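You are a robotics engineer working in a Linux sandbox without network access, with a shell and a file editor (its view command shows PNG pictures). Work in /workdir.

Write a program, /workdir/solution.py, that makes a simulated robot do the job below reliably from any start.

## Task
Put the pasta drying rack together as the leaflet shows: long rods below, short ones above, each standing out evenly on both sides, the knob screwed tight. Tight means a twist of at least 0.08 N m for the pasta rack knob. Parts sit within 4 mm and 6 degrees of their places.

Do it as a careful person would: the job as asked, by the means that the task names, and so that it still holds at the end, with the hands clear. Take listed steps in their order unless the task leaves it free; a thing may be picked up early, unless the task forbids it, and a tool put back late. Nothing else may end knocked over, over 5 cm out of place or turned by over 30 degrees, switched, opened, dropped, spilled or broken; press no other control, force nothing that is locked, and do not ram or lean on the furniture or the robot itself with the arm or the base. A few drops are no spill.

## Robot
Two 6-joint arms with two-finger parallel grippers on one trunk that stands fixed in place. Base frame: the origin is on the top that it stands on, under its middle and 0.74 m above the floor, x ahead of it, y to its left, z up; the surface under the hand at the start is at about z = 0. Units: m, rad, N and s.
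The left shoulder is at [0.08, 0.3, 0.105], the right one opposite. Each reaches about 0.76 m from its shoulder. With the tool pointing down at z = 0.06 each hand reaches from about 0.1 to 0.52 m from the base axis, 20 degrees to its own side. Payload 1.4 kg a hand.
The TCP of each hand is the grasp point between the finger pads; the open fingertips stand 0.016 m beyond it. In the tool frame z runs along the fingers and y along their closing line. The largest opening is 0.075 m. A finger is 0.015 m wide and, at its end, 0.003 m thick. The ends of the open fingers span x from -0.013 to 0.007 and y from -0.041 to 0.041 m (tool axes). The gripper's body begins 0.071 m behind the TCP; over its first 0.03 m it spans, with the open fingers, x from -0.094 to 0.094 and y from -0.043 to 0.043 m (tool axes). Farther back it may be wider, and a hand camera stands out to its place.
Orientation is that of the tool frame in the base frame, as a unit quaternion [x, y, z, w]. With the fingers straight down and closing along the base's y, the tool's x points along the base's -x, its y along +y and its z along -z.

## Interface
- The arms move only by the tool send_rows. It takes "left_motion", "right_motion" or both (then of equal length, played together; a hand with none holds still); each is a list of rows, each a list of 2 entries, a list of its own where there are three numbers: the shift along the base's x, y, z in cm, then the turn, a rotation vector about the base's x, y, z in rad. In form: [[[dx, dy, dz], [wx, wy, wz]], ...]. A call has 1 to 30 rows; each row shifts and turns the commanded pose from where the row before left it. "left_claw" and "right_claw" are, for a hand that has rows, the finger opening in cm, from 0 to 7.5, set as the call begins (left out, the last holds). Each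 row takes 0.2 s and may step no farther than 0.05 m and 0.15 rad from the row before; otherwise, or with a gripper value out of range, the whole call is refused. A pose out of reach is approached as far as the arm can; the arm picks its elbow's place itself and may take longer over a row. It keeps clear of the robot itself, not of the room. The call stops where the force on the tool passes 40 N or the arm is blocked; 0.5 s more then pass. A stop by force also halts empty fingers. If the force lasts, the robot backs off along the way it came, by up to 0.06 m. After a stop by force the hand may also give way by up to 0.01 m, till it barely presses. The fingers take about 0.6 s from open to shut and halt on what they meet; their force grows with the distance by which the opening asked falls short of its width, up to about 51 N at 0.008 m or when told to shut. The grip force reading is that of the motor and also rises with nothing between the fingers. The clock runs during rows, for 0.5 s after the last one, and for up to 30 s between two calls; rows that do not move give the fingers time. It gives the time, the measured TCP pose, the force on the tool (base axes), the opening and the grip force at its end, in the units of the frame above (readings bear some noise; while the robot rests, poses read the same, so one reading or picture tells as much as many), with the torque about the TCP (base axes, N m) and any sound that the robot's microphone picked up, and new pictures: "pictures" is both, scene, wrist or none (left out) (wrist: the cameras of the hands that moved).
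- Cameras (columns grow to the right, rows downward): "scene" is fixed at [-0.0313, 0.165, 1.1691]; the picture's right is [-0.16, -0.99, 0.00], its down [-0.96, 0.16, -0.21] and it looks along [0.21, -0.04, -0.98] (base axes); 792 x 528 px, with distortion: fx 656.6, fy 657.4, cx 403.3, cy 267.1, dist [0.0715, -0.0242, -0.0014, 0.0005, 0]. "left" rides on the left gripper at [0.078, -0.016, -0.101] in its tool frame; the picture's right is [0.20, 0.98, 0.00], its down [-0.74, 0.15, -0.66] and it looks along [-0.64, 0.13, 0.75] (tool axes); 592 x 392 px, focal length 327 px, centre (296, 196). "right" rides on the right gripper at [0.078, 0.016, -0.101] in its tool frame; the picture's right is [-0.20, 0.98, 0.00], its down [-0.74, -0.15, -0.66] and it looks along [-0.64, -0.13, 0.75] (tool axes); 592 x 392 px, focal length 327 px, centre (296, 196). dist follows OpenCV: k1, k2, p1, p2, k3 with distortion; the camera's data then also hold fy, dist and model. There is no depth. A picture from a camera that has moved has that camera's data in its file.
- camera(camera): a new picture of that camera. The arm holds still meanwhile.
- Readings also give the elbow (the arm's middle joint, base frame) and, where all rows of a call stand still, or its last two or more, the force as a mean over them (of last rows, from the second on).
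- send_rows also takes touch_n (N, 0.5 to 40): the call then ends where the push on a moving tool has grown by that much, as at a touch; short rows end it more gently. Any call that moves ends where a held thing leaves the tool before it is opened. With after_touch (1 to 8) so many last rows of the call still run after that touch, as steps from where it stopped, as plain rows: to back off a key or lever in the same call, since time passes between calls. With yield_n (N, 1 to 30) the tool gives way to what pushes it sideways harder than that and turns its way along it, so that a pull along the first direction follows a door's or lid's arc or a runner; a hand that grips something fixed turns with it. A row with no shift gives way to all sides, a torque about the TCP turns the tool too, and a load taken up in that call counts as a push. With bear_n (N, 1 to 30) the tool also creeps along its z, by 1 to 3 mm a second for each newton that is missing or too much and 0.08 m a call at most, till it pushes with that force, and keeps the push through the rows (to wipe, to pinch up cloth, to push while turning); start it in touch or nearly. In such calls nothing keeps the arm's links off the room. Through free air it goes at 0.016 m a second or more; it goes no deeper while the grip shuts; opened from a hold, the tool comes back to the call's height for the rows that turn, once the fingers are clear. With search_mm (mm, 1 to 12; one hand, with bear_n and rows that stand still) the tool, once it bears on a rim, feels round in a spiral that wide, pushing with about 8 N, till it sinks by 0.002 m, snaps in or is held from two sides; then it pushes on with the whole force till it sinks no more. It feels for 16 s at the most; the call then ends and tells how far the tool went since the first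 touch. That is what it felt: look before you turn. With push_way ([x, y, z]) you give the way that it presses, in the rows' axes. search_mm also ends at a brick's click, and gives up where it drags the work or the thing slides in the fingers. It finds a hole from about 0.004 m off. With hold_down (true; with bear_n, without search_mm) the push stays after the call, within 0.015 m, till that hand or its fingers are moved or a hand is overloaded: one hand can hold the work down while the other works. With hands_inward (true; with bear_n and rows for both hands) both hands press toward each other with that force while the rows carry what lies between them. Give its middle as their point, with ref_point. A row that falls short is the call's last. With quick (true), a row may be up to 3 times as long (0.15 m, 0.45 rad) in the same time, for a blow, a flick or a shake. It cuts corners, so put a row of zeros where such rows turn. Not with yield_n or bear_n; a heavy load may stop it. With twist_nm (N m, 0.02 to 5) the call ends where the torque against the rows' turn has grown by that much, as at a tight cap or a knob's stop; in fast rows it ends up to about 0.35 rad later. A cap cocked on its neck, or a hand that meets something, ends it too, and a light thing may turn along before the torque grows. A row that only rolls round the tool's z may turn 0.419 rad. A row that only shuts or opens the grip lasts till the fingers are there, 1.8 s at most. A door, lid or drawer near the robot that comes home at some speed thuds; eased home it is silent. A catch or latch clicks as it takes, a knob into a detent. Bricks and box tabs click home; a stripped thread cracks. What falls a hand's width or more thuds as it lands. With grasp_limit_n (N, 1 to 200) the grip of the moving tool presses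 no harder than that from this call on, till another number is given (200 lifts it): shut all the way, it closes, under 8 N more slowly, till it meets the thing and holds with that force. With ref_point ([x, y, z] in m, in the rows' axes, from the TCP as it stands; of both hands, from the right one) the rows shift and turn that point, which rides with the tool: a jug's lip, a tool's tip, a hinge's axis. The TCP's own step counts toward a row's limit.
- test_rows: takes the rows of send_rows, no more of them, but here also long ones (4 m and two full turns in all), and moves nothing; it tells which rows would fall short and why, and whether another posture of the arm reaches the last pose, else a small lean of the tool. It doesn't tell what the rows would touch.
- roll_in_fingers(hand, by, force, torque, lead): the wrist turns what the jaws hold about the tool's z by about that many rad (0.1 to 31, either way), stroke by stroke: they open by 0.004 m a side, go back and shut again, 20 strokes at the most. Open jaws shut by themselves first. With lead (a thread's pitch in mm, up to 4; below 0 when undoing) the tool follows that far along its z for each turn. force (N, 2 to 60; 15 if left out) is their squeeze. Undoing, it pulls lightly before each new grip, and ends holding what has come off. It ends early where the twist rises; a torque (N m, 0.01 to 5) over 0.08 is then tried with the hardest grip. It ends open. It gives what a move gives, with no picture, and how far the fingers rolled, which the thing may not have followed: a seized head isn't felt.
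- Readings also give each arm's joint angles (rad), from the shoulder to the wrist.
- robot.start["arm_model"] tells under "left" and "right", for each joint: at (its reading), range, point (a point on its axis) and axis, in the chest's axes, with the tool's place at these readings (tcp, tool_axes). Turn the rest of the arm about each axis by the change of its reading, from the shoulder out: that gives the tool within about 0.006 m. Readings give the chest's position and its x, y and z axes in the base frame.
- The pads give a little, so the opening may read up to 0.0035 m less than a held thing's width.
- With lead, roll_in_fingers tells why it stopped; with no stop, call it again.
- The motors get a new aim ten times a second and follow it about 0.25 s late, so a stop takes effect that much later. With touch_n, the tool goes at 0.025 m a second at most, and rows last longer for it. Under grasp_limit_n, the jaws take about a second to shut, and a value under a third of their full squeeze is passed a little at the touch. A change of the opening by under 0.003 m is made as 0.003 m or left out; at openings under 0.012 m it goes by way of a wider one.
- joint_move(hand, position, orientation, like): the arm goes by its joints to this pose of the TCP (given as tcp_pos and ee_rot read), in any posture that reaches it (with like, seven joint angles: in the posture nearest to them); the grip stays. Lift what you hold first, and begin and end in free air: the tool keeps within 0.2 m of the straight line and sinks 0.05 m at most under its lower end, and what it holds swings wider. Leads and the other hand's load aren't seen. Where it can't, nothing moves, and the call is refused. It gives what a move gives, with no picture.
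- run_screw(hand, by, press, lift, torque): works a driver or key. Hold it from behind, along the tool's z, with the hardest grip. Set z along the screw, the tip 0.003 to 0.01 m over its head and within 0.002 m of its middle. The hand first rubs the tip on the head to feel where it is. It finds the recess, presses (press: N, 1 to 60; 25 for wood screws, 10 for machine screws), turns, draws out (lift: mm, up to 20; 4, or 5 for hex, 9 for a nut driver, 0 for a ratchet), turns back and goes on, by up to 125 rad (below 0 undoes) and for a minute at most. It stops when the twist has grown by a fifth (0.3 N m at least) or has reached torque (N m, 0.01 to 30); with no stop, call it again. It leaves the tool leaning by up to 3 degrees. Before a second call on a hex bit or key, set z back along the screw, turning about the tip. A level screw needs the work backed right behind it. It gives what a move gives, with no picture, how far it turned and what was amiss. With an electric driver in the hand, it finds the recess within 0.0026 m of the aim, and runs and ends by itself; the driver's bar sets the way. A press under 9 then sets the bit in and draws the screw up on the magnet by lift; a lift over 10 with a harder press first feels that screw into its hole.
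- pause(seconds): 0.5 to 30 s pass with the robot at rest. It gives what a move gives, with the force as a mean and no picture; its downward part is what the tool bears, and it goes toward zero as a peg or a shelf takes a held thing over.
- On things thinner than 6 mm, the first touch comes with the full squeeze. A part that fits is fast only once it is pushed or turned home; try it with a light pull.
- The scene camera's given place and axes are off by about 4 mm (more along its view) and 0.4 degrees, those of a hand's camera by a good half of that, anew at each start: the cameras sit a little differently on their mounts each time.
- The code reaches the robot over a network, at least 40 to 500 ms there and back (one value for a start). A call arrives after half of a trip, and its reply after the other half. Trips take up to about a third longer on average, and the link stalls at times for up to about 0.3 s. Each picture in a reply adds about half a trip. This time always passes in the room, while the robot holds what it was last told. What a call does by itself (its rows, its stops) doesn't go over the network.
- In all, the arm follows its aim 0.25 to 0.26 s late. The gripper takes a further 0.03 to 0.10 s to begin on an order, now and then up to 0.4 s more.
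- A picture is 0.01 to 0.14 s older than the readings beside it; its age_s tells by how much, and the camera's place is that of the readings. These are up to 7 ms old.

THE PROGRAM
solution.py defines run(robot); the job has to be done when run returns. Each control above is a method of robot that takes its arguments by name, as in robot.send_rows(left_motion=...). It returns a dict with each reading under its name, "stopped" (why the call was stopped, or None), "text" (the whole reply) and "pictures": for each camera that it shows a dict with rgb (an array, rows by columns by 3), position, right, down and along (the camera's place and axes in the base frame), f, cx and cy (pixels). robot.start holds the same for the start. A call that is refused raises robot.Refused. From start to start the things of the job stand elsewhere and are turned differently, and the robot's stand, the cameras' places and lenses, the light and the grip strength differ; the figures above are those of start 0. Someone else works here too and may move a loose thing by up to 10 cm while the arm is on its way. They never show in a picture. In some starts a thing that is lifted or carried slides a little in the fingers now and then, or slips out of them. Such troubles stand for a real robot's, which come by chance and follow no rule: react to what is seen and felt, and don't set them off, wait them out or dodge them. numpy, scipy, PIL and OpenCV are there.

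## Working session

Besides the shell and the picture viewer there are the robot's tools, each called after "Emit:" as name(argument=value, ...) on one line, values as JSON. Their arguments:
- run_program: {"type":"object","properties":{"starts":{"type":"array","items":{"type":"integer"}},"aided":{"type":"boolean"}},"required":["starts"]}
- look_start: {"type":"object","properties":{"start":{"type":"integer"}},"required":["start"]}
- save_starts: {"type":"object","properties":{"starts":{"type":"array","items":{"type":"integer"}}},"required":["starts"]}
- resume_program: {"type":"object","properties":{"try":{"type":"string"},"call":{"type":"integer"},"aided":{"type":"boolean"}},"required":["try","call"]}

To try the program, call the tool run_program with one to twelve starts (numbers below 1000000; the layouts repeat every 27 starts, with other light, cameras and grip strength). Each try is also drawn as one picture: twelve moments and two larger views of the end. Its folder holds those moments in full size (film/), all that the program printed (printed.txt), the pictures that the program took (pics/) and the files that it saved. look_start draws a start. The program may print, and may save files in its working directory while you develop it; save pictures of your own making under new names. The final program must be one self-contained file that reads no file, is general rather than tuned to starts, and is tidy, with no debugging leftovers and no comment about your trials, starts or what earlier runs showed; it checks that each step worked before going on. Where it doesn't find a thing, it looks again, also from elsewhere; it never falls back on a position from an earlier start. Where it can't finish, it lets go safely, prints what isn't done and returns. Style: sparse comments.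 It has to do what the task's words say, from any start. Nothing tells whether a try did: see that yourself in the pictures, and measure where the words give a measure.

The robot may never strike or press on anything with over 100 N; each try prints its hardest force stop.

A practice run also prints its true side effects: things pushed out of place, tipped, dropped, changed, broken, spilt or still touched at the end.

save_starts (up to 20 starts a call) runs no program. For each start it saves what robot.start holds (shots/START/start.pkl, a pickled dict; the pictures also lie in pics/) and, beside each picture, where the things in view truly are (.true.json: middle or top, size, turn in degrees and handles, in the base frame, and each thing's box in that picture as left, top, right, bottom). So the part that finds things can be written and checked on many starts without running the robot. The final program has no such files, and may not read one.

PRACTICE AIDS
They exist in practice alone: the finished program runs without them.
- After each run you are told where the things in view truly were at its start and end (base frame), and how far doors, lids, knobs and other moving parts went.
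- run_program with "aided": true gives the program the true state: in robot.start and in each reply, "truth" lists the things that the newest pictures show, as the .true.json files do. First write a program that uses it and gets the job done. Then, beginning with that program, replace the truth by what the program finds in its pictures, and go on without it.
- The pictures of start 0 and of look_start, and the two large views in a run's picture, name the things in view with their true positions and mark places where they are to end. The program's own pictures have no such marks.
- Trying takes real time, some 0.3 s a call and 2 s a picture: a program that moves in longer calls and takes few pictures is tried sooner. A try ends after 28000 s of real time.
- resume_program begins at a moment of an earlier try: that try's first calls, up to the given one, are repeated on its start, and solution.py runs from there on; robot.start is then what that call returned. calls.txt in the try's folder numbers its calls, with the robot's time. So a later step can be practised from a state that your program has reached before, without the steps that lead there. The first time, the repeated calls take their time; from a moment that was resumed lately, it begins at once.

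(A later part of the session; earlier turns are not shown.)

```bash
cd /workdir; cat dev/src/a*.py dev/src/b*.py dev/src/c*.py
```

```text
"""Assembles the pasta drying rack: post into the foot, seven rods from the bottom up, knob on top.

The arms' readings are some degrees off, so the program keeps one Gaussian belief over the arms' errors and the
parts' poses and refines it by fitting the parts' outlines to the edges in every picture.
"""
import itertools
from collections import namedtuple
from contextlib import suppress
from functools import cache

import cv2
import numpy as np
from scipy.linalg import block_diag
from scipy.ndimage import minimum_filter1d
from scipy.spatial.transform import Rotation

MM = 1e-3
DEG = np.pi / 180
EX, EY, EZ = np.eye(3)
X, Y, Z = range(3)
norm = np.linalg.norm


class Setback(Exception):
    """A step did not work out; it may be tried again."""


class Shortfall(Setback):
    """The robot kept an arm from going all the way."""


class Defeat(Exception):
    """A step has been tried often enough."""


# ---------------------------------------------------------------- geometry (poses are 4 x 4, or stacks of them)

def spin(vector):
    return Rotation.from_rotvec(vector).as_matrix() if np.ndim(vector) > 1 else cv2.Rodrigues(np.array(vector, float))[0]


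def spin_of(T):
    return Rotation.from_matrix(T[..., :3, :3]).as_rotvec()


def frame(R, p=np.zeros(3)):
    T = np.zeros(np.broadcast_shapes(R.shape[:-2], np.shape(p)[:-1]) + (4, 4))
    T[..., :3, :3], T[..., :3, 3], T[..., 3, 3] = R, p, 1
    return T


def shift(p):
    return frame(np.eye(3), p)


def slide(axis, distance):
    return shift(np.multiply.outer(distance, np.eye(3)[axis]))


def turn(axis, angle):
    T = shift(np.zeros(np.shape(angle) + (3,)))
    i, j = (axis + 1) % 3, (axis + 2) % 3
    T[..., i, i] = T[..., j, j] = np.cos(angle)
    T[..., j, i], T[..., i, j] = np.sin(angle), -np.sin(angle)
    return T


def about(point, T):
    return shift(point) @ T @ shift(-point)


def inverse(T):
    R = T[..., :3, :3].swapaxes(-1, -2)
    return frame(R, -(R @ T[..., :3, 3:])[..., 0])


def carry(T, points):
    return np.asarray(points) @ T[..., :3, :3].swapaxes(-1, -2) + (T[..., None, :3, 3] if np.ndim(points) > 1 else T[..., :3, 3])


def unit(v):
    return v / (norm(v, axis=-1, keepdims=True) + 1e-12)


def wrap(angle, period=2 * np.pi):
    return (angle + period / 2) % period - period / 2


def ramp(x, zero, one):
    return np.clip((x - zero) / (one - zero), 0, 1)


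def bearing(v):
    return np.arctan2(v[..., 1], v[..., 0])


def swing(a, b):
    """The shortest rotation vector that takes direction a to b."""
    axis = np.cross(a, b)
    return unit(axis) * np.arctan2(norm(axis, axis=-1), np.sum(a * b, -1))[..., None]


def gap(A, B):
    trace = np.sum(A[..., :3, :3] * B[..., :3, :3], (-1, -2))
    return norm((B - A)[..., :3, 3], axis=-1), np.arccos(np.clip((trace - 1) / 2, -1, 1))


def line(A, B):
    far, wide = gap(A, B)
    t = np.linspace(0, 1, int(far / 0.005 + wide / 0.03) + 2)[:, None]
    return frame(spin(spin_of(B @ inverse(A)) * t) @ A[:3, :3], A[:3, 3] + (B - A)[:3, 3] * t)


# ---------------------------------------------------------------- kinematics

SIDES = {'left': 1, 'right': -1}
UPPER_ARM, FOREARM, FOREARM_BEND, WRIST_LINK = 0.264, np.hypot(0.06, 0.245), np.arctan2(0.06, 0.245), 0.074
JOINT_AXES = [Z, Y, Y, Y, X, Z]
LINKS = shift([(0.02, 0, 0), (0, 0, UPPER_ARM), (-0.06, 0, 0.245), (0, 0, WRIST_LINK), (0, 0, 0), (0.044, 0, 0.1663)])
JOINT_LOW = np.array([-2.5, -1.5359, 0.035, -1.5359, -1.5359, -2.059])
JOINT_HIGH = np.array([2.5, 2.059, 3.054, 1.5359, 1.5359, 2.059])
LINK_WEIGHT = np.array([0, 14, 10, 4.5, 4, 6])


def shoulder(side):
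    return np.array([0.06, 0.3 * side, 0.105])


def chain(side, q):
    """The poses of the six links and of the tool."""
    poses, T = [], shift(shoulder(side))
    for i, axis in enumerate(JOINT_AXES):
        poses.append(T @ turn(axis, q[..., i]))
        T = poses[-1] @ LINKS[i]
    return np.array(poses + [T])


def joints_for(side, T):
    w = carry(T, -LINKS[5, :3, 3]) - shoulder(side)
    M = turn(Z, -bearing(w)) @ T
    pitch = np.arctan2(M[..., 0, 2], M[..., 2, 2]) % (2 * np.pi)
    out, up = norm(w[..., :2], axis=-1) - 0.02 - WRIST_LINK * np.sin(pitch), w[..., 2] - WRIST_LINK * np.cos(pitch)
    bend = np.arccos(np.clip((out ** 2 + up ** 2 - UPPER_ARM ** 2 - FOREARM ** 2) / (2 * UPPER_ARM * FOREARM), -1, 1))
    lift = np.arctan2(out, up) - np.arctan2(FOREARM * np.sin(bend), UPPER_ARM + FOREARM * np.cos(bend))
    elbow = bend + FOREARM_BEND
    return np.stack([bearing(w), lift, elbow, pitch - lift - elbow, -np.arcsin(np.clip(M[..., 1, 2], -1, 1)),
                     np.arctan2(M[..., 1, 0], M[..., 1, 1])], -1)


def joint_room(q):
    """How far the posture is from the joints' ends, a stretched arm, a folded wrist and a wrist over the shoulder."""
    low = np.maximum(JOINT_LOW, [-1.7, -1.3, FOREARM_BEND + 0.2, -2, -1.42, -3])
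    high = np.minimum(JOINT_HIGH, [1.7, 2, 2.85, 2, 1.42, 3])
    pitches = np.cumsum(q[..., 1:4], -1) - [0, FOREARM_BEND, 0]
    out = np.sin(pitches) @ [UPPER_ARM, FOREARM, WRIST_LINK]
    return np.min([np.minimum(q - low, high - q).min(-1), 4 * (out - 0.03), pitches[..., 2] - 0.4], 0)


def screws(side, q):
    """The tool's world twist for each joint, as columns."""
    links = chain(side, q)[:6]
    axes = links[range(6), :3, JOINT_AXES]
    return np.vstack([np.cross(links[:, :3, 3], axes).T, axes.T])


def weight_torques(side, q):
    links = chain(side, q)
    points, axes = links[:6, :3, 3], links[range(6), :3, JOINT_AXES]
    centres = (points + np.vstack([points[1:], carry(links[5], [0.02, 0, 0.16])])) / 2
    moment = np.cumsum((LINK_WEIGHT[:, None] * centres)[::-1], 0)[::-1]
    lever = moment - np.cumsum(LINK_WEIGHT[::-1])[::-1, None] * points
    return axes[:, 1] * lever[:, 0] - axes[:, 0] * lever[:, 1]


def read_joints(name, reply):
    """The joint angles in a reply, sharpened by its reading of the tool's pose."""
    side = SIDES[name]
    q = (reply[name + '_joint angles'] - np.pi / 2 * np.eye(7)[5])[[0, 1, 3, 4, 5, 6]] * [-side, 1, 1, 1, -side, -side]
    T = chain(side, q)[6]
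    off = inverse(T) @ frame(Rotation.from_quat(reply[name + '_ee_rot']).as_matrix(), reply[name + '_tcp_pos'])
    trust = np.array([8, 8, 8, 0.8, 0.8, 0.8])
    J = trust[:, None] * np.linalg.solve(twists(T), screws(side, q))
    return q + np.linalg.solve(J.T @ J + np.eye(6), J.T @ (trust * np.r_[off[:3, 3], spin_of(off)]))


def camera_mount(side):
    along, right = unit(np.array([-0.6431, 0.1332 * side, 0.7542])), unit(np.array([0.1332 * side, 0.6431, 0]))
    return frame(np.array([right, np.cross(along, right), along]).T, (0.078, -0.0161 * side, -0.1008))


# ---------------------------------------------------------------- the parts' shapes, each about its own z

FOOT_RADIUS, FOOT_HEIGHT = 0.085, 0.03
SOCKET = (0.012, 0.008)
POST_FLAT, POST_LENGTH, TENON_LENGTH, STUD_LENGTH = 0.017, 0.235, 0.021, 0.014
THREAD_DEPTH = 0.008  # the knob slides so far down the stud before it has to be turned
HOLE_RADIUS = 0.0062
HOLES = [slide(Z, 0.0552 + 0.027 * i) @ turn(Z, 45 * i * DEG) @ turn(Y, np.pi / 2) for i in range(7)]
ROD_RADIUS, LONG, SHORT = 0.006, 0.30, 0.22
REST_HEIGHT, REST_PITCH = 0.018, 0.046
KNOB_RADIUS, KNOB_WAIST = 0.016, 0.017
KNOB_HEAD = [(0.0118, 0.005), (0.0158, 0.01), (0.0159, 0.024), (0.0112, 0.0307)]
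KNOB_NECK = [(0.0129, 0), (0.0118, 0.005)]
ALL_ROUND = turn(Z, np.arange(0, 360, 15) * DEG)
OUTLINE, HOLE_RIM, CREASE = range(3)


def ring(radius, z, n=48, phase=0.0):
    a = phase + np.arange(n) * 2 * np.pi / n
    return np.c_[radius * np.cos(a), radius * np.sin(a), np.full(n, z)]


def lathe(profile, n=48, phase=0.0):
    return np.vstack([ring(r, z, n, phase) for r, z in profile])


def on_axis(*heights):
    return np.outer(heights, EZ)


def rectangle(a, b, z):
    return np.array([[a, b, z], [-a, b, z], [-a, -b, z], [a, -b, z]])


def lattice(*values):
    return np.array(list(itertools.product(*values)), float)


def loop(corners, kind):
    return corners, np.roll(corners, -1, 0), kind


def weighted(*groups):
    return np.vstack([np.c_[points, np.full(len(points), w / len(points))] for points, w in groups])


def box_distance(points, low, high):
    return norm(points - np.clip(points, low, high), axis=-1)


class Shape:
    """What a part looks like and how it can be held.

    solids: corners of its convex pieces. probes: places that show (+) or don't show (-) its colour.
    restings, yaws: how it can lie on the table. symmetries: turns that change nothing.
    holds: poses of a hand on it, of which only the firm ones do for fitting it. jaws: the opening before and in a hold.
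    """

    restings, yaws, symmetries, firm = [np.eye(4)], [0], turn(Z, np.array([0, np.pi])), True

    def __init__(self, colour, solids, probes, width=0.0, weight=0.0):
        self.colour, self.solids, self.probes, self.width, self.weight = colour, solids, probes, width, weight
        self.jaws = width + 0.026, 0
        self.drums = [(norm(s[:, :2], axis=1).max(), s[:, 2].min(), s[:, 2].max()) for s in solids]
        self.middle = solids[0].mean(0)
        self.balls = np.array([[0, 0, z, r] for r, low, high in self.drums
                               for z in np.linspace(low + 0.6 * r, high - 0.6 * r, int((high - low) / 0.018) + 1)])

    def marks(self, eye):
        """Edges on the first solid's faces, as seen from eye."""
        return []

    def distance(self, points):
        flat = np.stack([norm(points[..., :2], axis=-1), points[..., 2]], -1)
        return np.min([box_distance(flat, (0, low), (r, high)) for r, low, high in self.drums], 0)

    def lying(self, height):
        return slide(Z, height) @ turn(Y, np.pi / 2) @ shift(-self.middle)

    def set_holds(self, places, leans, depths, cost, rolls=(0,)):
        """Holds across the axis: at places along it (mm), leaning (degrees), with the axis so far beyond the TCP (mm)."""
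        place, lean, depth, roll, flip = (lattice(places, leans, depths, rolls, (0, 180)) * [MM, DEG, MM, DEG, DEG]).T
        holds = slide(Z, place) @ turn(Z, roll) @ turn(Y, np.pi / 2 + lean) @ turn(Z, flip) @ slide(Z, -depth)
        fits = (self.distance(carry(holds, HAND_BALLS[:, :3])) - HAND_BALLS[:, 3]).min(1) > 0.004
        self.holds, self.costs = holds[fits], (cost(place, lean) + 40 * (depth - depth.min()))[fits]


class Foot(Shape):
    def __init__(self):
        body = lathe([(FOOT_RADIUS, 0), (FOOT_RADIUS, FOOT_HEIGHT - 0.005), (FOOT_RADIUS - 0.005, FOOT_HEIGHT)], 96)
        probes = weighted((lathe([(r, FOOT_HEIGHT) for r in (0.04, 0.062, 0.072, 0.079)], 12), 1),
                          (lathe([(r, 0.018) for r in (0.091, 0.1)], 12), -0.7))
        super().__init__('wood', [body], probes)
        lean = np.array([-15, 0, 15]) * DEG
        self.holds = slide(Z, FOOT_HEIGHT) @ turn(Y, np.pi - lean) @ shift([0.003, 0, -0.006])  # fingertips in the socket
        self.costs, self.jaws = abs(lean), (0, 0.007)

    def marks(self, eye):
        return [loop(rectangle(*SOCKET, FOOT_HEIGHT), HOLE_RIM)]


class Post(Shape):
    def __init__(self):
        corner = POST_FLAT / np.cos(np.pi / 8)
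        body = lathe([(corner, 0), (corner, POST_LENGTH)], 8, np.pi / 8)
        tenon = np.vstack([rectangle(*SOCKET, 0), rectangle(*SOCKET, -TENON_LENGTH)])
        along = np.linspace(0, POST_LENGTH - 0.005, 10)
        probes = weighted((lathe([(0.011, z) for z in along], 4), 1), (lathe([(0.032, z) for z in along], 8), -0.7),
                          (on_axis(-TENON_LENGTH - 0.01, POST_LENGTH + 0.012), -0.15))
        super().__init__('wood', [body, tenon], probes, 2 * POST_FLAT, 1.4)
        self.drums.append((0.003, POST_LENGTH, POST_LENGTH + STUD_LENGTH))
        self.restings, self.yaws = self.lying(POST_FLAT) @ turn(Z, np.arange(4) * np.pi / 4), np.arange(0, 360, 6) * DEG
        self.set_holds((115, 145, 175, 210), (-25, 0, 12, 28, 42), (3, 9), rolls=range(0, 180, 15),
                       cost=lambda place, lean: 3 * (place - 0.115) + 0.1 * abs(lean))
        self.firm = abs(wrap(bearing(self.holds[:, :3, 1]), np.pi / 4)) < DEG

    def lookalikes(self, T):
        return [T @ about(self.middle, turn(X, end) @ turn(Z, roll * np.pi / 4)) for end in (0, np.pi) for roll in range(4)]

    def marks(self, eye):
        def faces(i):
            return eye[0] * np.cos(i * np.pi / 4) + eye[1] * np.sin(i * np.pi / 4) - POST_FLAT

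        edges = []
        for (i, hole), side in itertools.product(enumerate(HOLES), (1, -1)):
            if faces(i + 2 - 2 * side) > 0.3 * norm(eye - hole[:3, 3]):
                edges.append(loop(carry(hole, ring(HOLE_RADIUS, side * POST_FLAT, 24)), HOLE_RIM))
        for i in range(8):
            if min(faces(i), faces(i + 1)) > 0.3 * norm(eye[:2]):
                edges.append((self.solids[0][[i]], self.solids[0][[i + 8]], CREASE))
        return edges


class Rod(Shape):
    def __init__(self, length):
        self.half = h = length / 2
        body = lathe([(0.0035, -h), (ROD_RADIUS, 0.004 - h), (ROD_RADIUS, h - 0.004), (0.0035, h)], 24)
        along = np.linspace(0.004 - h, h - 0.004, 16)
        probes = weighted((on_axis(*along), 1), (lathe([(0.015, z) for z in along[::3]], 4), -0.6),
                          (on_axis(*(s * (h + d) for s in (1, -1) for d in (0.005, 0.015, 0.03))), -0.5))
        super().__init__('rod', [body], probes, 2 * ROD_RADIUS, 0.8 * length)
        self.restings, self.yaws = [self.lying(ROD_RADIUS)], np.arange(0, 180, 3) * DEG
        self.symmetries = np.concatenate([ALL_ROUND, ALL_ROUND @ turn(X, np.pi)])
        self.set_holds(-np.linspace(48, h / MM - 16, 5), (-42, -28, -14, 0, 14, 28, 42), (3, 11),
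                       cost=lambda place, lean: 0.5 * abs(place) + 0.2 * abs(lean))

    def lookalikes(self, T):
        return [T]


class Knob(Shape):
    def __init__(self):
        rays = unit(np.delete(lattice(*[(-1, 0, 1)] * 3), 13, 0))
        probes = weighted((0.012 * rays + KNOB_WAIST * EZ, 1.1), (0.027 * rays + KNOB_WAIST * EZ, -0.8))
        super().__init__('red', [lathe(KNOB_HEAD, 32), lathe(KNOB_NECK, 32)], probes, 2 * KNOB_RADIUS, 0.2)
        self.restings, self.symmetries = [np.eye(4), self.lying(KNOB_RADIUS)], ALL_ROUND
        self.set_holds([KNOB_WAIST / MM], (5, 15, 25, 35, 45, 47, 52, 60, 75, 90), [1], cost=lambda place, lean: 0 * lean)

    def lookalikes(self, T):
        turns = [np.eye(4), turn(X, np.pi), *ALL_ROUND[::2] @ turn(Y, np.pi / 2)]
        return [shift(carry(T, self.middle)) @ R @ shift(-self.middle) for R in turns]


class Leaflet:
    """A board that leans back along x from its lower edge."""

    colour, drums, middle = 'paper', [], np.zeros(3)
    restings, yaws = [np.eye(4)], np.arange(-44, 45, 4) * DEG
    board = turn(Y, 35 * DEG)
    solids = [carry(board, lattice([0], [-0.21, 0.21], [0, 0.325]))]
    across = np.linspace(-0.2, 0.2, 11)
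    probes = weighted((carry(board, lattice([0], across, [0.012, 0.03, 0.07, 0.12, 0.2, 0.3])), 0.7),
                      (carry(board, lattice([0], [-0.2, 0.2], [0.015, 0.04, 0.07, 0.1])), 0.3),
                      (carry(board, lattice([0], [-0.25, -0.222, 0.222, 0.25], [0.015, 0.04, 0.07])), -0.3),
                      (lattice([-0.01, -0.03, -0.06], across, [0]), -0.7))

    def distance(self, points):
        return box_distance(carry(inverse(self.board), points), (0, -0.21, 0), (0.2, 0.21, 0.325)) - 0.006


class Rest:
    """The bars that a row of rods lies on. It is found by those rods; they point along x, the second over the origin."""

    colour, drums, middle = 'rod', [], np.zeros(3)
    restings, yaws = [np.eye(4)], np.arange(0, 180, 3) * DEG

    def __init__(self, length, count):
        rod, self.span, self.sides = Rod(length), 0.3 * length, np.array([-1.5, count - 1.5]) * REST_PITCH
        self.seats = slide(Y, (np.arange(count) - 1) * REST_PITCH) @ rod.lying(REST_HEIGHT)
        self.probes = np.vstack(place_balls(self.seats, rod.probes)) / [1, 1, 1, count]
        self.solids = [lattice([-self.span - 0.01, self.span + 0.01], self.sides, [0, REST_HEIGHT])]

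    def distance(self, points):
        folded = np.where([True, False, False], abs(points), points)
        bars = box_distance(folded, (self.span - 0.008, self.sides[0], 0), (self.span + 0.008, self.sides[1], REST_HEIGHT))
        return np.minimum(bars, box_distance(folded - EY * self.sides.mean(), (0, -0.009, 0), (self.span, 0.009, 0.0045)))


class Crown:
    """The room that a finished rack may take up, however it is turned and if it is shifted a little."""

    shape = Shape('rod', [lathe([(length / 2 + 0.04, z) for z in (0, top)]) for length, top in ((LONG, 0.175), (SHORT, 0.26))], None)


def hits_drum(eye, points, drum, margin):
    """Whether the sight lines from eye to the points pass through a cylinder about z."""
    radius, low, high = drum
    d = points - eye
    a, b = np.sum(d[..., :2] ** 2, -1) + 1e-12, np.sum((d * eye)[..., :2], -1)
    square = b * b - a * (np.sum(eye[..., :2] ** 2, -1) - (radius + margin) ** 2)
    root = np.sqrt(np.maximum(square, 0))
    ends = [(z - eye[..., 2]) / (d[..., 2] + 1e-12) for z in (low - margin, high + margin)]
    enter, leave = np.maximum((-b - root) / a, np.minimum(*ends)), np.minimum((-b + root) / a, np.maximum(*ends))
    return (square > 0) & (np.maximum(enter, 0) < np.minimum(leave, 1))


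# ---------------------------------------------------------------- the robot's shape

FINGER = np.array([[8, 0, 17], [-8.3, 0.1, 10.8], [6.4, 2.7, 15.1], [4.2, 0.3, -4.3], [8.6, 7.3, -13.7],
                   [2.7, 3.1, -52.6], [-70.6, 2.9, -63.1], [7.7, 27.6, -59.3], [-14, 24, -78], [-16, 0, -74.4]]) * MM
SLIDER = lattice([-14], [-37, 22], [-55, -80]) * MM
RAIL = lattice([-14], [-46, 46], [-59, -80]) * MM
OPEN = 0.075

# Balls (x, y, z, radius) that wrap a finger, the hand and, by their number in the chain, the links.
FINGER_BALLS = np.array([[3, 2, 11, 5], [-5, 2, 8, 5], [-4, 3, -4, 9], [-1, 6, -21, 10], [-21, 4, -22, 10],
                         [-4, 11, -44, 14], [-28, 7, -42, 12], [-48, 4, -49, 9]]) * MM
HAND_BALLS = np.vstack([lattice([-12, -44, -76], [-28, 28], [-77], [21]),
                        [[84, 0, -108, 28], [45, 0, -112, 16], [12, 0, -115, 14]]]) * MM
LINK_BALLS = [(5, np.array([[0, 0, 48, 34], [0, 0, 0, 37]]) * MM),
              (3, np.array([[-62, 0, 74, 42], [0, 0, 0, 46]]) * MM),
              (2, np.array([[-60, 0, z, 38] for z in (195, 145, 95, 45)]) * MM),
              (1, np.array([[0, 0, 264, 55], [0, 0, 200, 43], [0, 0, 140, 43], [0, 0, 75, 43], [0, 0, 0, 56]]) * MM),
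              (0, np.array([[0, 0, -65, 54]]) * MM)]
FINGER_END, HAND_END, WRIST_END, FOREARM_END, ARM_END = 16, 25, 29, 33, 39
NO_BALLS = np.zeros((0, 4))
ARM_COLUMN = np.array([[0, 0, -65, 54], [15, 0, 0, 60], [0, 0, 70, 70], [0, 0, 140, 85], [20, 0, 220, 110], [40, 0, 330, 140]]) * MM
MAST = np.array([[0, 0, 30, 56], [0, 0, 70, 40], *([-z / 10, 0, z, 30] for z in range(110, 800, 40))]) * MM
BODY = np.vstack([MAST, lattice([60], [-370, -230, 230, 370], [30], [53]) * MM])


def gripper_solids(opening):
    finger = FINGER + EY * opening / 2
    return [piece * [1, s, 1] for piece in (finger[:7], finger[4:]) for s in (1, -1)] + [SLIDER + EY * opening / 2, RAIL]


def place_balls(T, balls):
    centres = carry(T, balls[..., :3])
    return np.concatenate([centres, np.broadcast_to(balls[..., 3:], centres[..., :1].shape)], -1)


def ball_gaps(a, b):
    """For each ball of a, the gap to the nearest of b."""
    p, q = a[..., :3], b[..., :3].swapaxes(-1, -2)
    apart = np.sum(p * p, -1, keepdims=True) + np.sum(q * q, -2, keepdims=True) - 2 * p @ q
    return (np.sqrt(abs(apart)) - b[..., None, :, 3]).min(-1, initial=1.0) - a[..., 3]


def arm_balls(links, opening):
    finger = FINGER_BALLS + [0, opening / 2, 0, 0]
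    hand = np.vstack([finger, finger * [1, -1, 1, 1], HAND_BALLS])
    return np.concatenate([place_balls(links[i], balls) for i, balls in [(6, hand)] + LINK_BALLS], -2)


# ---------------------------------------------------------------- belief

def spread(move, rotate):
    """Covariance of a pose from standard deviations in mm and degrees."""
    return np.diag(np.r_[np.ones(3) * move * MM, np.ones(3) * rotate * DEG] ** 2)


def nudge(x):
    return frame(spin(x[..., 3:]), x[..., :3])


def twists(T):
    """World twists for small shifts and turns of T in its own axes."""
    R = T[:3, :3]
    return np.block([[R, np.cross(T[:3, 3], R.T).T], [np.zeros((3, 3)), R]])


def level_doubt(T, shape, move, rotate):
    """A spread in the world's axes about the shape's middle, expressed in the axes of its pose T."""
    B = twists(inverse(T) @ shift(carry(T, shape.middle)))
    return B @ spread(np.array(move), np.array(rotate)) @ B.T


class Belief:
    def __init__(self):
        self.x, self.P, self.things = np.zeros(0), np.zeros((0, 0)), []

    @property
    def state(self):
        return self.x.copy(), self.P.copy(), [(thing.parent, thing.local) for thing in self.things]

    @state.setter
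    def state(self, state):
        self.x, self.P = state[0].copy(), state[1].copy()
        for thing, place in zip(self.things, state[2]):
            thing.parent, thing.local = place

    def add(self, covariance, mean=0.0):
        n = len(self.x)
        self.x, self.P = np.r_[self.x, np.ones(len(covariance)) * mean], block_diag(self.P, covariance)
        return slice(n, len(self.x))

    def mix(self, slot, A, covariance):
        self.x[slot] = A @ self.x[slot]
        self.P[slot] = A @ self.P[slot]
        self.P[:, slot] = self.P[:, slot] @ A.T
        self.P[slot, slot] += covariance


class Thing:
    """A pose that rides on a parent: an arm, another thing or (None) the table."""

    def __init__(self, belief, name, shape=None):
        self.belief, self.name, self.shape = belief, name, shape
        self.slot = belief.add(spread(0, 0))
        self.parent = self.local = None
        belief.things.append(self)

    @property
    def known(self):
        return self.local is not None

    @property
    def pose(self):
        T = self.local @ nudge(self.belief.x[self.slot])
        return self.parent.pose @ T if self.parent else T

    def jacobian(self):
        J = self.parent.jacobian() if self.parent else np.zeros((6, len(self.belief.x)))
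        J[:, self.slot] = twists(self.pose)
        return J

    def put(self, T, doubt, parent=None):
        """Sets the world pose, with a doubt in the thing's own axes."""
        self.parent, self.local = parent, inverse(parent.pose) @ T if parent else T
        self.belief.mix(self.slot, np.zeros((6, 6)), doubt)

    def attach(self, parent, doubt):
        """Lets the thing ride on another parent from where it is."""
        T, P = self.pose, self.belief.P
        A = np.linalg.solve(twists(T), self.jacobian() - (parent.jacobian() if parent else 0))
        self.parent, self.local, self.belief.x[self.slot] = parent, inverse(parent.pose) @ T if parent else T, 0
        P[self.slot] = A @ P
        P[:, self.slot] = P @ A.T
        P[self.slot, self.slot] += doubt

    def loosen(self, doubt):
        self.belief.P[self.slot, self.slot] += doubt

    def displace(self, change):
        """Changes the pose in the thing's own axes."""
        self.local = self.local @ nudge(self.belief.x[self.slot]) @ change
        self.belief.x[self.slot] = 0
        self.belief.mix(self.slot, twists(inverse(change)), spread(0, 0))

    def ground(self):
        """Takes it that the thing rests on the table, if it nearly seems to."""
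        T, middle, belief = self.pose, self.shape.middle, self.belief
        resting = max((R @ S for R in self.shape.restings for S in self.shape.symmetries), key=lambda R: R[2, :3] @ T[2, :3])
        off = np.r_[(carry(resting, middle) - carry(T, middle))[2], swing(T[:3, :3] @ resting[2, :3], EZ)[:2]]
        J = np.linalg.solve(twists(shift(carry(T, middle))), self.jacobian())[2:5]
        trust = np.linalg.inv(J @ belief.P @ J.T + spread(0.7, 0.3)[2:5, 2:5])
        if off @ trust @ off < 25:
            gain = belief.P @ J.T @ trust
            belief.x, belief.P = belief.x + gain @ off, belief.P - gain @ J @ belief.P

    def seen_from(self, other):
        return inverse(other.pose) @ self.pose

    def doubt_from(self, other, point=np.zeros(3)):
        """Standard deviations, along its own axes, of a point of the thing relative to another thing."""
        J = np.linalg.solve(twists(self.pose @ shift(point)), self.jacobian() - other.jacobian())[:3]
        return np.sqrt(np.diag(J @ self.belief.P @ J.T))


class Linkage:
    """An arm's true posture: its reading plus, for each joint, an offset, sag, backlash and what is left as play.

    The arm's base is a little off too, in such a way that the offsets do not shift the hand where it starts.
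    """

    ERROR_MEAN = np.array([[0, -0.15, 0.3, 0, 0, 0], [0, 0.06, 0, 0.28, 0, 0.1], [0, 0.1, 0, 0.07, 0.15, 0.45],
                           [-0.11, 0, 0, 0, 0, 0]]) * DEG
    ERROR_DOUBT = np.array([[0.4, 0.6, 0.5, 3, 1.6, 2.2], [0, 0.03, 0.03, 0.12, 0.15, 0.2], [0, 0.08, 0, 0.06, 0.06, 0.12],
                            [0.05, 0.02, 0.02, 0.03, 0.04, 0.05]]) * DEG
    PLAY = np.array([0.07, 0.05, 0.04, 0.08, 0.09, 0.18]) * DEG

    def __init__(self, belief, name, q):
        self.belief, self.name, self.side = belief, name, SIDES[name]
        self.read, self.trail, self.opening = q, np.zeros(6), OPEN
        self.terms = self.error_terms(q, self.trail)
        self.pivot = chain(self.side, q)[6][:3, 3]
        mix = np.eye(30)
        mix[24:27, :6] = -(twists(shift(-self.pivot)) @ screws(self.side, q))[:3]
        doubt = block_diag(np.diag(self.ERROR_DOUBT.ravel() ** 2), spread(1.6, [0.4, 0.55, 0.1]))
        mean = np.r_[self.ERROR_MEAN.ravel(), -1.8 * MM, 0, 0, -0.2 * DEG * self.side, -0.95 * DEG, 0]
        first = belief.add(mix @ doubt @ mix.T, mix @ mean).start
        self.errors, self.footing = slice(first, first + 24), slice(first + 24, first + 30)
        self.play = belief.add(np.diag(self.PLAY ** 2))
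        self.camera = Thing(belief, name)
        self.camera.put(self.pose @ camera_mount(self.side), spread(2.3, 0.25), self)

    def error_terms(self, q, trail):
        torque = weight_torques(self.side, q)
        return np.array([np.ones(6), torque, np.tanh(torque / 0.05), trail])

    def take_reading(self, q):
        keep = np.exp(-abs(q - self.read) / 0.02)
        self.belief.mix(self.play, np.diag(keep), np.diag((1 - keep ** 2) * self.PLAY ** 2))
        self.read, self.trail = q, np.clip(self.trail + (q - self.read) / 0.003, -1, 1)
        self.terms = self.error_terms(q, self.trail)

    def error(self, terms):
        return np.sum(terms * self.belief.x[self.errors].reshape(-1, 6), 0)

    @property
    def base(self):
        return about(self.pivot, nudge(self.belief.x[self.footing]))

    @property
    def joints(self):
        return self.read + self.error(self.terms) + self.belief.x[self.play]

    @property
    def pose(self):
        return self.links(self.joints)[6]

    def links(self, q):
        return self.base @ chain(self.side, q)

    def posture(self, T):
        return joints_for(self.side, inverse(self.base) @ T)

    def reading_for(self, q):
        """What the joints will read when they truly stand at q."""
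        near = np.exp(-abs(q - self.joints) / 0.05)
        terms = self.error_terms(q - self.error(self.terms), self.trail * near)
        return q - self.error(terms) - self.belief.x[self.play] * near

    def jacobian(self):
        J = np.zeros((6, len(self.belief.x)))
        J[:, self.play] = twists(self.base) @ screws(self.side, self.joints)
        J[:, self.errors] = np.hstack([J[:, self.play] * t for t in self.terms])
        J[:, self.footing] = twists(self.base @ shift(self.pivot))
        return J
```

```bash
cd /workdir; cat dev/src/d*.py dev/src/e*.py
```

```text
# ---------------------------------------------------------------- vision

def likeness(rgb, colour):
    r, g, b = np.moveaxis(np.log(rgb + 6), -1, 0)
    if colour == 'wood':
        return ramp(r - b, 0.25, 0.45) * ramp(g - b - 0.8 * (r - g), -0.03, 0.1) * ramp(r - g, 0.02, 0.12)
    if colour == 'rod':
        return ramp(r - g, 0.1, 0.22) * ramp(g - b - 1.1 * (r - g), 0.06, -0.04) * ramp(r - g, 0.9, 0.7)
    if colour == 'red':
        return ramp(r - g - 0.7 * (g - b), 0.35, 0.55)
    if colour == 'warm':
        return ramp(r - b, 0, 0.18) * ramp(r - g, 0, 0.07) * ramp(r, 3.4, 3.9)
    return ramp(g, 4.0, 4.6) * ramp(b - r, 0.22, 0.1)


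def sample(image, uv, how=cv2.INTER_LINEAR):
    flat = uv.reshape(-1, 2).astype(np.float32)
    grid = np.pad(flat, ((0, -len(flat) % 1024 + 1024), (0, 0))).reshape(-1, 1024, 2)
    values = cv2.remap(image, grid, None, how)
    return values.reshape(-1, *image.shape[2:])[:len(flat)].reshape(*uv.shape[:-1], *image.shape[2:])


def camera_pose(picture):
    axes = np.array([picture['right'], picture['down'], picture['along']]).T
    return frame(Rotation.from_matrix(axes).as_matrix(), picture['position'])


def pixels(camera, points, f, centre):
    ahead = carry(inverse(camera), points)
    return ahead[..., :2] / np.maximum(ahead[..., 2:], 1e-3) * f + centre, ahead[..., 2]


def paint(image, outlines, values=itertools.repeat(0)):
    for uv, value in zip(outlines, values):
        cv2.fillConvexPoly(image, cv2.convexHull(uv.clip(-9000, 9000).round().astype(np.int32)), float(value))
    return image


def shrink(image, width):
    return cv2.erode(image, np.ones((width, width), np.uint8), borderValue=0)


class View:
    """A picture, white-balanced, and for each pixel how far it sees before the robot is in the way."""

    FAR = 9

    def __init__(self, picture, camera, arms):
        self.camera, self.f = camera, float(picture['f'])
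        self.centre = np.array([picture['cx'], picture['cy']]) - 0.5
        self.pose = camera.pose
        rgb = np.asarray(picture['rgb'], np.float32)
        self.size, valid = rgb.shape[:2], np.ones(rgb.shape[:2], np.float32)
        if picture.get('dist') is not None:
            lens = np.array([[self.f, 0, self.centre[0]], [0, self.f, self.centre[1]], [0, 0, 1]])
            given = lens + np.diag([0, picture.get('fy', self.f) - self.f, 0])
            rgb, valid = (cv2.undistort(a, given, np.array(picture['dist'], float), None, lens) for a in (rgb, valid))
        sight = np.float32(self.FAR * (valid > 0.99))
        balls = np.vstack([MAST] + [arm.balls()[WRIST_END if arm is camera.parent else FINGER_END:] for arm in arms])
        for uv, depth, radius in sorted(zip(*self.project(balls[:, :3]), balls[:, 3]), key=lambda disc: -disc[1]):
            if depth > 0.03 and abs(uv).max() < 2000:
                cv2.circle(sight, tuple(int(c) for c in uv), int(self.f * radius / depth), depth, -1)
        if camera.parent:
            cast = np.median(rgb[self.hand(camera.parent, 0) < self.FAR] + 3, 0)
        else:
            uv = self.project(np.mgrid[0.05:0.6:0.02, -0.5:0.5:0.02, 0:1].reshape(3, -1).T)[0]
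            cast = np.median(sample(rgb, uv)[sample(sight, uv) > 0.9 * self.FAR], 0) / [0.78, 1, 1.17]
        self.rgb = (rgb * np.clip(cast[1] / cast, 0.7, 1.4)).astype(np.float32)
        r, g, b = cv2.split(cv2.GaussianBlur(self.rgb, (0, 0), 1.5) + 10)
        dark = (b < 1.15 * r) & (g < (min(1.7 * cast[1] + 25, 120) if camera.parent else 120))
        for arm in arms:
            hand = np.where(dark, self.hand(arm, 0.003 if arm is camera.parent else 0.007), self.hand(arm, 0))
            sight = np.where(r < 1.2 * b, np.minimum(sight, hand), sight)
        self.sight = shrink(sight, 7)
        self.free = np.float32(self.sight == self.FAR)
        self.likeness, self.maps, self.open = {}, {}, self.free

    def project(self, points):
        return pixels(self.pose, points, self.f, self.centre)

    def shows(self, points, things):
        """Whether the points are in the picture, with neither the robot nor the things before them."""
        uv, depth = self.project(points)
        shown = (depth > 0.03) & (sample(self.sight, uv, cv2.INTER_NEAREST) > depth)
        for thing in things:
            back = inverse(thing.pose)
            for drum in thing.shape.drums:
                shown &= ~hits_drum(carry(back, self.pose[:3, 3]), carry(back, points), drum, 1.5 * MM)
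        return shown

    def hand(self, arm, margin):
        """The depth of the hand for each pixel. A finger that turns its pad to the camera lies behind what it holds."""
        halo, T = margin * np.vstack([np.eye(3), -np.eye(3)]), arm.pose
        aside, pieces = (inverse(T) @ self.pose)[1, 3], []
        for side, solid in itertools.zip_longest((1, -1), gripper_solids(arm.opening)):
            uv, depth = self.project(carry(T, np.vstack(solid[:, None] + halo)))
            if depth.min() > 0.01:
                pieces.append((uv, self.project(T[:3, 3])[1] + 0.025 if side and side * aside < arm.opening / 2 else depth.min()))
        pieces.sort(key=lambda piece: -piece[1])
        return paint(np.full(self.size, self.FAR, np.float32), [uv for uv, _ in pieces], [depth for _, depth in pieces])

    def blank(self, things):
        """Leaves the things' pixels out of the colour maps."""
        solids = [self.project(carry(thing.pose, solid)) for thing in things for solid in thing.shape.solids]
        rest = paint(np.ones(self.size, np.float32), [uv for uv, depth in solids if depth.min() > 0.01])
        self.maps, self.open = {}, self.free * shrink(rest, 5)

    def map(self, colour):
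        """For each pixel, how like the colour it is and whether it counts."""
        if colour not in self.likeness:
            self.likeness[colour] = cv2.GaussianBlur(likeness(cv2.GaussianBlur(self.rgb, (0, 0), 0.8), colour), (0, 0), 0.8)
        if colour not in self.maps:
            self.maps[colour] = np.dstack([self.likeness[colour] * self.open, self.open]).astype(np.float32)
        return self.maps[colour]


def rate(views, shape, poses):
    """How well the shape's colour shows at each of the poses (about 0 to 1)."""
    points = carry(poses, shape.probes[:, :3])
    total = 0
    for view in views:
        uv, depth = view.project(points)
        total = total + sample(view.map(shape.colour), uv) * ((depth > 0.03) * view.f / 500 / (abs(depth) + 0.2))[..., None]
    return (total[..., 0] + 0.003) / (total[..., 1] + 0.01) @ shape.probes[:, 3]


def contour(view, thing, others):
    """Visible points on the thing's edges: place in its own frame, pixel, outward direction and kind."""
    T = thing.pose
    M = inverse(view.pose) @ T
    eye = inverse(M)[:3, 3]
    curves, outlines = [(*edge, -1) for edge in thing.shape.marks(eye)], []
    body = thing.shape.solids[0]
    facing = spin(swing(EZ, unit(unit(body[[body[:, 2].argmin(), body[:, 2].argmax()]] - eye).sum(0)) + 1e-6))

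    def flatten(points):
        rays = (points - eye) @ facing
        return (1000 * rays[:, :2] / np.maximum(rays[:, 2:], 1e-3)).astype(np.float32)

    for i, solid in enumerate(thing.shape.solids):
        corners = solid[cv2.convexHull(flatten(solid), returnPoints=False)[:, 0]]
        curves.append((*loop(corners, OUTLINE), i))
        outlines.append(flatten(corners))
    rows = []
    for a, b, kind, solid in curves:
        length = np.r_[0, np.cumsum(norm(b - a, axis=1))]
        n = int(np.clip(length[-1] * view.f / norm((a + b).mean(0) / 2 - eye) / (4, 3, 9)[kind], 6, 160))
        at = np.interp((np.arange(n) + 0.5) / n * length[-1], length, np.arange(len(length)))
        k = at.astype(int)
        places = a[k] + (b - a)[k] * (at - k)[:, None]
        N = np.cross(places - eye, (b - a)[k])
        if kind != CREASE:
            N *= np.sign(np.sum(N * (places - a.mean(0)), 1))[:, None] * (1 if kind == OUTLINE else -1)
        rows.append(np.c_[places, unit((N @ M[:3, :3].T)[:, :2]), np.full(n, kind), np.full(n, solid)])
    rows = np.vstack(rows)
    world = carry(T, rows[:, :3])
    shown = view.shows(world, [other for other in others if other is not thing])
    for i, outline in enumerate(outlines):
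        foreign = np.flatnonzero(shown & (rows[:, 5] == OUTLINE) & (rows[:, 6] != i))
        shown[foreign] = [cv2.pointPolygonTest(outline, p.tolist(), True) < -3 for p in flatten(rows[foreign, :3])]
    return rows[shown, :3], view.project(world[shown])[0], rows[shown, 3:5], rows[shown, 5].astype(int)


def find_edges(view, colour, points, normal, kind, reach):
    """The best edge across each contour point: its distance in pixels and whether there is one."""
    uv, depth = view.project(points)
    t = np.arange(-reach - 3.5, reach + 3.6, 0.5)
    across = uv[:, None] + normal[:, None] * t[:, None]
    tangent = normal[:, None, ::-1] * [1, -1] * np.where(kind == CREASE, 2.0, 0.6)[:, None, None]
    profile = sum(sample(view.rgb, across + tangent * s) for s in (-2, -1, 0, 1, 2)) / 5

    def at(step):
        return profile[:, 6 + step:len(t) - 6 + step]

    inside, outside = at(-5), at(5)
    change = (at(1) + at(2) - at(-1) - at(-2)) / 2
    strength = norm(change, axis=2)
    own, beyond = (np.maximum(likeness(c, colour), 0.4 * likeness(c, 'warm')) for c in (inside, outside))
    darker = ramp(outside[..., 0] / (inside[..., 0] + 1), 0.9, 0.7) * (change[..., 0] < 0)
    merit = own * np.choose(kind[:, None], [1 - 0.75 * beyond, darker, beyond * (abs(t[6:-6]) < 2.6)])
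    merit *= np.sqrt(strength) * np.exp(-0.7 * (t[6:-6] / reach) ** 2)
    merit *= sample(view.sight, across[:, 6:-6], cv2.INTER_NEAREST) > depth[:, None]
    left, middle, right = strength[:, :-2], strength[:, 1:-1], strength[:, 2:]
    merit = merit[:, 1:-1] * (middle >= left) * (middle > right) * (middle > np.where(kind == CREASE, 5, 7)[:, None])
    best = np.arange(len(uv)), merit.argmax(1)
    fine = 0.25 * (left[best] - right[best]) / np.minimum(left[best] - 2 * middle[best] + right[best], -1e-6)
    return t[7:-7][best[1]] + np.clip(fine, -0.3, 0.3), merit[best] > 0.3


class Match:
    """The edges that a view shows near a thing's contour."""

    def __init__(self, view, thing, others, reach):
        self.view, self.thing = view, thing
        self.points, uv, self.normal, self.kind = contour(view, thing, others)
        world = carry(thing.pose, self.points)
        self.offset, self.found = find_edges(view, thing.shape.colour, world, self.normal, self.kind, reach)
        self.found &= (self.kind != CREASE) | (reach <= 3)
        self.edge = uv + self.normal * self.offset[:, None]
        # Outlines and holes may look a little too wide, and the whole thing a little too large.
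        spokes = uv - uv.sum(0) / max(len(uv), 1)
        larger = np.sum(spokes * self.normal, 1) / norm(spokes, axis=1).max(initial=1)
        size = np.hypot(0.3, 0.2 * MM * view.f / norm(world - view.pose[:3, 3], axis=1))
        self.slack = 0.7 + 1.5 * size
        self.flaws = np.c_[self.kind == OUTLINE, self.kind == HOLE_RIM, larger] * size[:, None]

    def misfit(self):
        """Pixels from each edge to the contour, and their slopes over the belief."""
        world = carry(self.thing.pose, self.points)
        uv, depth = self.view.project(world)
        slope = np.c_[self.normal * self.view.f, -np.sum(self.normal * (uv - self.view.centre), 1)] / depth[:, None]
        slope = slope @ self.view.pose[:3, :3].T
        J = np.c_[slope, np.cross(world, slope)] @ (self.thing.jacobian() - self.view.camera.jacobian())
        return np.sum(self.normal * (uv - self.edge), 1), J

    def share(self, *kinds):
        """The share of the contour that lies on edges."""
        chosen = np.isin(self.kind, kinds or (OUTLINE, HOLE_RIM))
        return np.sum(chosen & self.found & (abs(self.offset) < self.slack)) / max(chosen.sum(), 14)

    def ends(self):
        """The same for what tells the place along the thing's axis."""
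        if not isinstance(self.thing.shape, Rod):
            return self.share()
        inside = self.thing.shape.half - abs(self.points[:, 2])
        weights = (inside < 0.015) + 2 * (inside < 0.003)
        return np.sum(weights * self.found * (abs(self.offset) < self.slack)) / max(weights.sum(), 12)


def polish(views, shape, T, doubt, rounds=5, count=300):
    """A random search for the nudge of T, within the doubt, that rates best; gives it and its score."""
    dice = np.random.default_rng(0)
    mean, scatter, stiffness = np.zeros(6), doubt * 1.5, np.linalg.pinv(doubt)
    for _ in range(rounds):
        steps = np.vstack([mean, dice.multivariate_normal(mean, scatter, count, check_valid='ignore')])
        scores = rate(views, shape, T @ nudge(steps))
        best = np.argsort(0.004 * np.sum(steps @ stiffness * steps, 1) - scores)[:count // 15]
        mean, scatter = steps[best[0]], np.cov(steps[best].T) + 0.03 * scatter
    return mean, scores[best[0]]


def line_up(view, thing):
    """Moves the belief's mean so that the thing roughly covers its colour in the view."""
    belief, T = thing.belief, thing.pose
    J = np.linalg.solve(twists(T), thing.jacobian() - view.camera.jacobian())
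    doubt = J @ belief.P @ J.T
    if np.sqrt(np.trace(doubt[:3, :3]) + 0.01 * np.trace(doubt[3:5, 3:5])) > 0.015 * gap(T, view.pose)[0]:
        step = polish([view], thing.shape, T, doubt)[0]
        belief.x += belief.P @ J.T @ np.linalg.solve(doubt + spread(0.3, 0.1), step)
        view.pose = view.camera.pose


def fit(view, things, others, rough):
    """An iterated Kalman update that lays the things' contours on the view's edges; gives matches and surprise."""
    belief = view.camera.belief
    prior, n = belief.x.copy(), len(belief.x)
    P = block_diag(belief.P, np.eye(3 * len(things)))
    view.pose = view.camera.pose
    for thing in things * rough:
        line_up(view, thing)
    for span in (12, 8, 5, 3, 2):
        matches = [Match(view, thing, others, span) for thing in things]
        for scale in (0.8, 0.4, 0.25):
            H, pull = np.zeros_like(P), np.zeros(len(P))
            for i, match in enumerate(matches):
                r, J = match.misfit()
                w = match.found / (1 + (r / (scale * span + 0.2)) ** 2) ** 2 * np.where(match.kind == HOLE_RIM, 0.6, 1)
                w /= (0.2 * span) ** 2 * (1 + w.sum() / 60)
                wide = np.c_[J, np.kron(np.eye(len(things))[i], match.flaws)]
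                H += wide.T * w @ wide
                pull += wide.T * w @ (J @ (belief.x - prior) - r)
            posterior = np.linalg.solve(np.eye(len(P)) + P @ H, P)
            step = posterior @ pull
            belief.x = prior + step[:n]
            view.pose = view.camera.pose
    belief.P = (posterior + posterior.T)[:n, :n] / 2
    for match in matches:
        match.offset = -match.misfit()[0]
    return matches, step @ (pull - H @ step)


def scan_axis(view, rod, others):
    """How far a rod has to slide along its axis to match the stripe that it makes in the view."""
    step, reach = 0.0005, 180
    n = round(rod.shape.half / step)
    axis = carry(rod.pose, on_axis(*np.arange(-n - reach, n + reach + 1) * step))
    lines = axis + unit(np.cross(axis - view.pose[:3, 3], rod.pose[:3, 2])) * np.array([-8.5, -3, 0, 3, 8.5])[:, None, None] * MM
    shown = view.shows(lines, [other for other in others if other is not rod]).all(0)
    tone = np.log(cv2.blur(sample(view.rgb, view.project(lines)[0]), (5, 1)) + 12) @ (np.eye(3) - 0.2)
    core = tone[1:4].mean(0)
    own = ramp(core[:, 0] - core[:, 1], 0.05, 0.15)
    stripe = own * ramp(np.minimum(norm(tone[0] - tone[1], axis=1), norm(tone[4] - tone[3], axis=1)), 0.03, 0.12)
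    cut = ramp(norm(np.roll(core, 5, 0) - np.roll(core, -5, 0), axis=1), 0.05, 0.3) * np.roll(shown, 5) * np.roll(shown, -5)
    total = np.cumsum((stripe - 0.4) * shown - cut) * step / 0.008
    first = np.arange(8, 2 * reach - 7)
    last = first + 2 * n
    scores = total[last - 5] - total[first + 5] + cut[first] * own[first + 5] + cut[last] * own[last - 5]
    return (first[np.argmax(scores - 0.5 * abs(first / reach - 1))] - reach) * step


def scan_table(views, shape, places):
    """The best-rated pose of a shape that rests at one of the places, and its score. A rod may lie on something."""
    propped = isinstance(shape, Rod)
    resting = slide(Z, 0.008 * propped) @ shape.restings[0]
    centre = carry(resting, shape.probes[shape.probes[:, 3] > 0, :3]).mean(0)
    seen = sum(sample(view.map(shape.colour), view.project(places + centre)[0]) for view in views)
    places = places[seen[:, 0] > 0.3 * seen[:, 1] + 0.05]
    if not len(places):
        return None, 0
    places = np.random.default_rng(0).permutation(places)[:900]
    scores = np.array([rate(views, shape, shift(places) @ turn(Z, yaw) @ resting) for yaw in shape.yaws])
    found = []
    for j in np.argsort(-scores.max(0))[:4]:
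        T = shift(places[j]) @ turn(Z, shape.yaws[scores[:, j].argmax()]) @ resting
        doubt = level_doubt(T, shape, [9, 9, 10 * propped], 3 * np.array([propped, propped, len(shape.yaws) > 1]))
        step, score = polish(views, shape, T, doubt, 5 + 5 * propped)
        found.append((T @ nudge(step), score))
    return max(found, key=lambda find: find[1])


# ---------------------------------------------------------------- moving one arm

class Arm(Linkage):
    """Postures and poses given to an arm are true ones; it works out the readings and leads them past friction."""

    FRICTION = np.array([5.7, 5.5, 9, 11, 10, 7.4]) * 1e-3
    LOAD_FRICTION = np.array([0, 1.1, 0, 0, 0, 0]) * 1e-3
    DROOP = np.array([0, 0.4, 0.3, 0, 0, 0]) * 1e-3
    STIFFNESS = np.array([80, 80, 80, 20, 20, 20])

    def __init__(self, cell, name):
        super().__init__(cell.belief, name, read_joints(name, cell.robot.start))
        self.cell, self.held, self.busy, self.claim = cell, None, False, NO_BALLS
        self.note(cell.robot.start)
        self.aim, self.aim_doubt = chain(self.side, self.read)[6], 1

    def note(self, reply):
        self.take_reading(read_joints(self.name, reply))
        self.opening = reply[self.name + '_gripper_width']

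    def load(self):
        """Balls round what the hand holds, in the tool's axes."""
        return place_balls(self.held.seen_from(self), self.held.shape.balls) if self.held else NO_BALLS

    def balls(self, q=None, opening=None, load=NO_BALLS):
        links = self.links(self.joints if q is None else q)
        return np.concatenate([arm_balls(links, self.opening if opening is None else opening), place_balls(links[6], load)], -2)

    def room(self, T):
        return joint_room(self.posture(T) - self.error(self.terms)) / 0.2 - 0.15

    def holding(self, T):
        """The pose of the hand that puts what it holds at T."""
        return T @ inverse(self.held.seen_from(self))

    def doubt_hold(self, move, pivot):
        """Allows for the held thing having slid along the pads (mm) and pivoted between them (degrees)."""
        B = twists(inverse(self.held.seen_from(self)))
        self.held.loosen(B @ spread(move * np.array([1, 0.4, 1]), pivot * np.array([0.3, 1, 0.3])) @ B.T)

    def lost_hold(self):
        return self.held is not None and self.opening < self.held.shape.width - 0.007

    def send(self, aims, opening=None):
        rows = []
        for aim in aims:
            row = np.array([(aim - self.aim)[:3, 3] * 100, spin_of(aim @ inverse(self.aim))])
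            pieces = int(max(norm(row[0]) / 4.9, norm(row[1]) / 0.148)) + 1
            rows += [(row / pieces).tolist()] * pieces
            self.aim = aim
        claw = {} if opening is None else {self.name + '_claw': opening * 100}
        for i in range(0, len(rows), 30):
            try:
                reply = self.cell.robot.send_rows(**{self.name + '_motion': rows[i:i + 30]}, **claw)
                trouble = reply['stopped'] or 'out of reach' * ('out of reach' in reply['text'])
                for arm in self.cell.arms:
                    arm.note(reply)
            except self.cell.robot.Refused as refusal:
                trouble = f'refused, {refusal}'
            if trouble:
                self.aim, self.aim_doubt = chain(self.side, self.read)[6], 20
                raise (Shortfall if trouble == 'out of reach' else Setback)(f'the {self.name} arm stopped: {trouble}')
            if self.lost_hold():
                raise Setback(f'the {self.held.name} has left the fingers')

    def set_jaws(self, opening):
        self.send([self.aim] * 3, opening)

    def aim_for(self, q, way, press=0):
        """The aim that brings the joints to q when they come the given way (+1, -1, or 0 to rest), pressing down (N)."""
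        torque, T = weight_torques(self.side, q), chain(self.side, q)[6]
        point = carry(T @ self.held.local, self.held.shape.middle) if self.held else T[:3, 3]
        lift = (self.held.shape.weight if self.held else 0) - press
        lead = ((self.FRICTION + self.LOAD_FRICTION * abs(torque)) * way - self.DROOP * torque
                + np.r_[EZ, np.cross(point, EZ)] @ screws(self.side, q) * lift / self.STIFFNESS)
        return chain(self.side, np.clip(self.reading_for(q) + lead, JOINT_LOW + 0.005, JOINT_HIGH - 0.005))[6]

    def learn(self, T, drift=0.1):
        """Takes a part of what a free move missed pose T by as an error in the record of the robot's aim."""
        self.aim_doubt = gain = (self.aim_doubt + drift) / (self.aim_doubt + drift + 1)
        off = inverse(T) @ self.pose
        self.aim = self.aim @ nudge(gain * np.r_[off[:3, 3].clip(-0.008, 0.008), spin_of(off).clip(-0.03, 0.03)])

    def drive(self, path, pace=1.0, opening=None, press=0):
        """Follows a dense path of postures, easing in and out."""
        path = np.vstack([self.joints, path])
        tools = chain(self.side, path)[6]
        far, wide = gap(tools[:-1], tools[1:])
        time = np.r_[0, np.cumsum(np.max([far / 0.04, wide / 0.13, abs(np.diff(path, axis=0)).max(1) / 0.15], 0) / pace + 1e-9)]
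        steps = np.cumsum(np.r_[0.3, 0.7, np.ones(int(time[-1])), 0.7, 0.3, 0.1])
        stops = np.array([np.interp(steps / steps[-1] * time[-1], time, joint) for joint in path.T]).T
        aims, way = [], np.zeros(6)
        for i, (before, q) in enumerate(zip(np.vstack([path[0], stops]), stops)):
            way = np.clip(way + (q - before) / 0.002, -1, 1)
            aims.append(self.aim_for(q, way, min(press, 6 * (i + 1))))
        self.send(aims + [aims[-1]] * (3 if press > 6 else 1) + [self.aim_for(path[-1], 0)], opening)

    def follow(self, poses, pace=0.5, **options):
        path = self.posture(poses)
        if joint_room(path).min() < -0.08:
            raise Setback(f'the {self.name} arm cannot go that way')
        self.drive(path, pace, **options)

    def glide(self, T, pace=0.5, **options):
        self.follow(line(self.pose, T), pace, **options)

    def settle(self, T, within, onward, point=np.zeros(3), tries=6):
        """Comes at pose T again and again, each joint from the same side, until a point of the hand is on its line."""
        goal = self.posture(T)
        run_up = goal - self.posture(shift(-0.005 * onward) @ T)
        way = np.where(run_up < -0.001, -1, 1)
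        run_up = way * np.clip(abs(run_up), 0.008, 0.04)
        for _ in range(tries):
            off = carry(self.pose, point) - carry(T, point)
            if norm(off - 0.7 * (off @ onward) * onward) < within and gap(self.pose, T)[1] < 0.015:
                break
            if gap(self.pose, T)[0] > 0.004 or gap(self.pose, T)[1] > 0.03:
                self.glide(T, 0.3)
            else:
                self.send([self.aim_for(goal - run_up, -way)] * 2
                          + [self.aim_for(goal - run_up * s, way) for s in (0.8, 0.4, 0.1, 0, 0)] + [self.aim_for(goal, 0.5 * way)])
            self.learn(T, 0.6)
```

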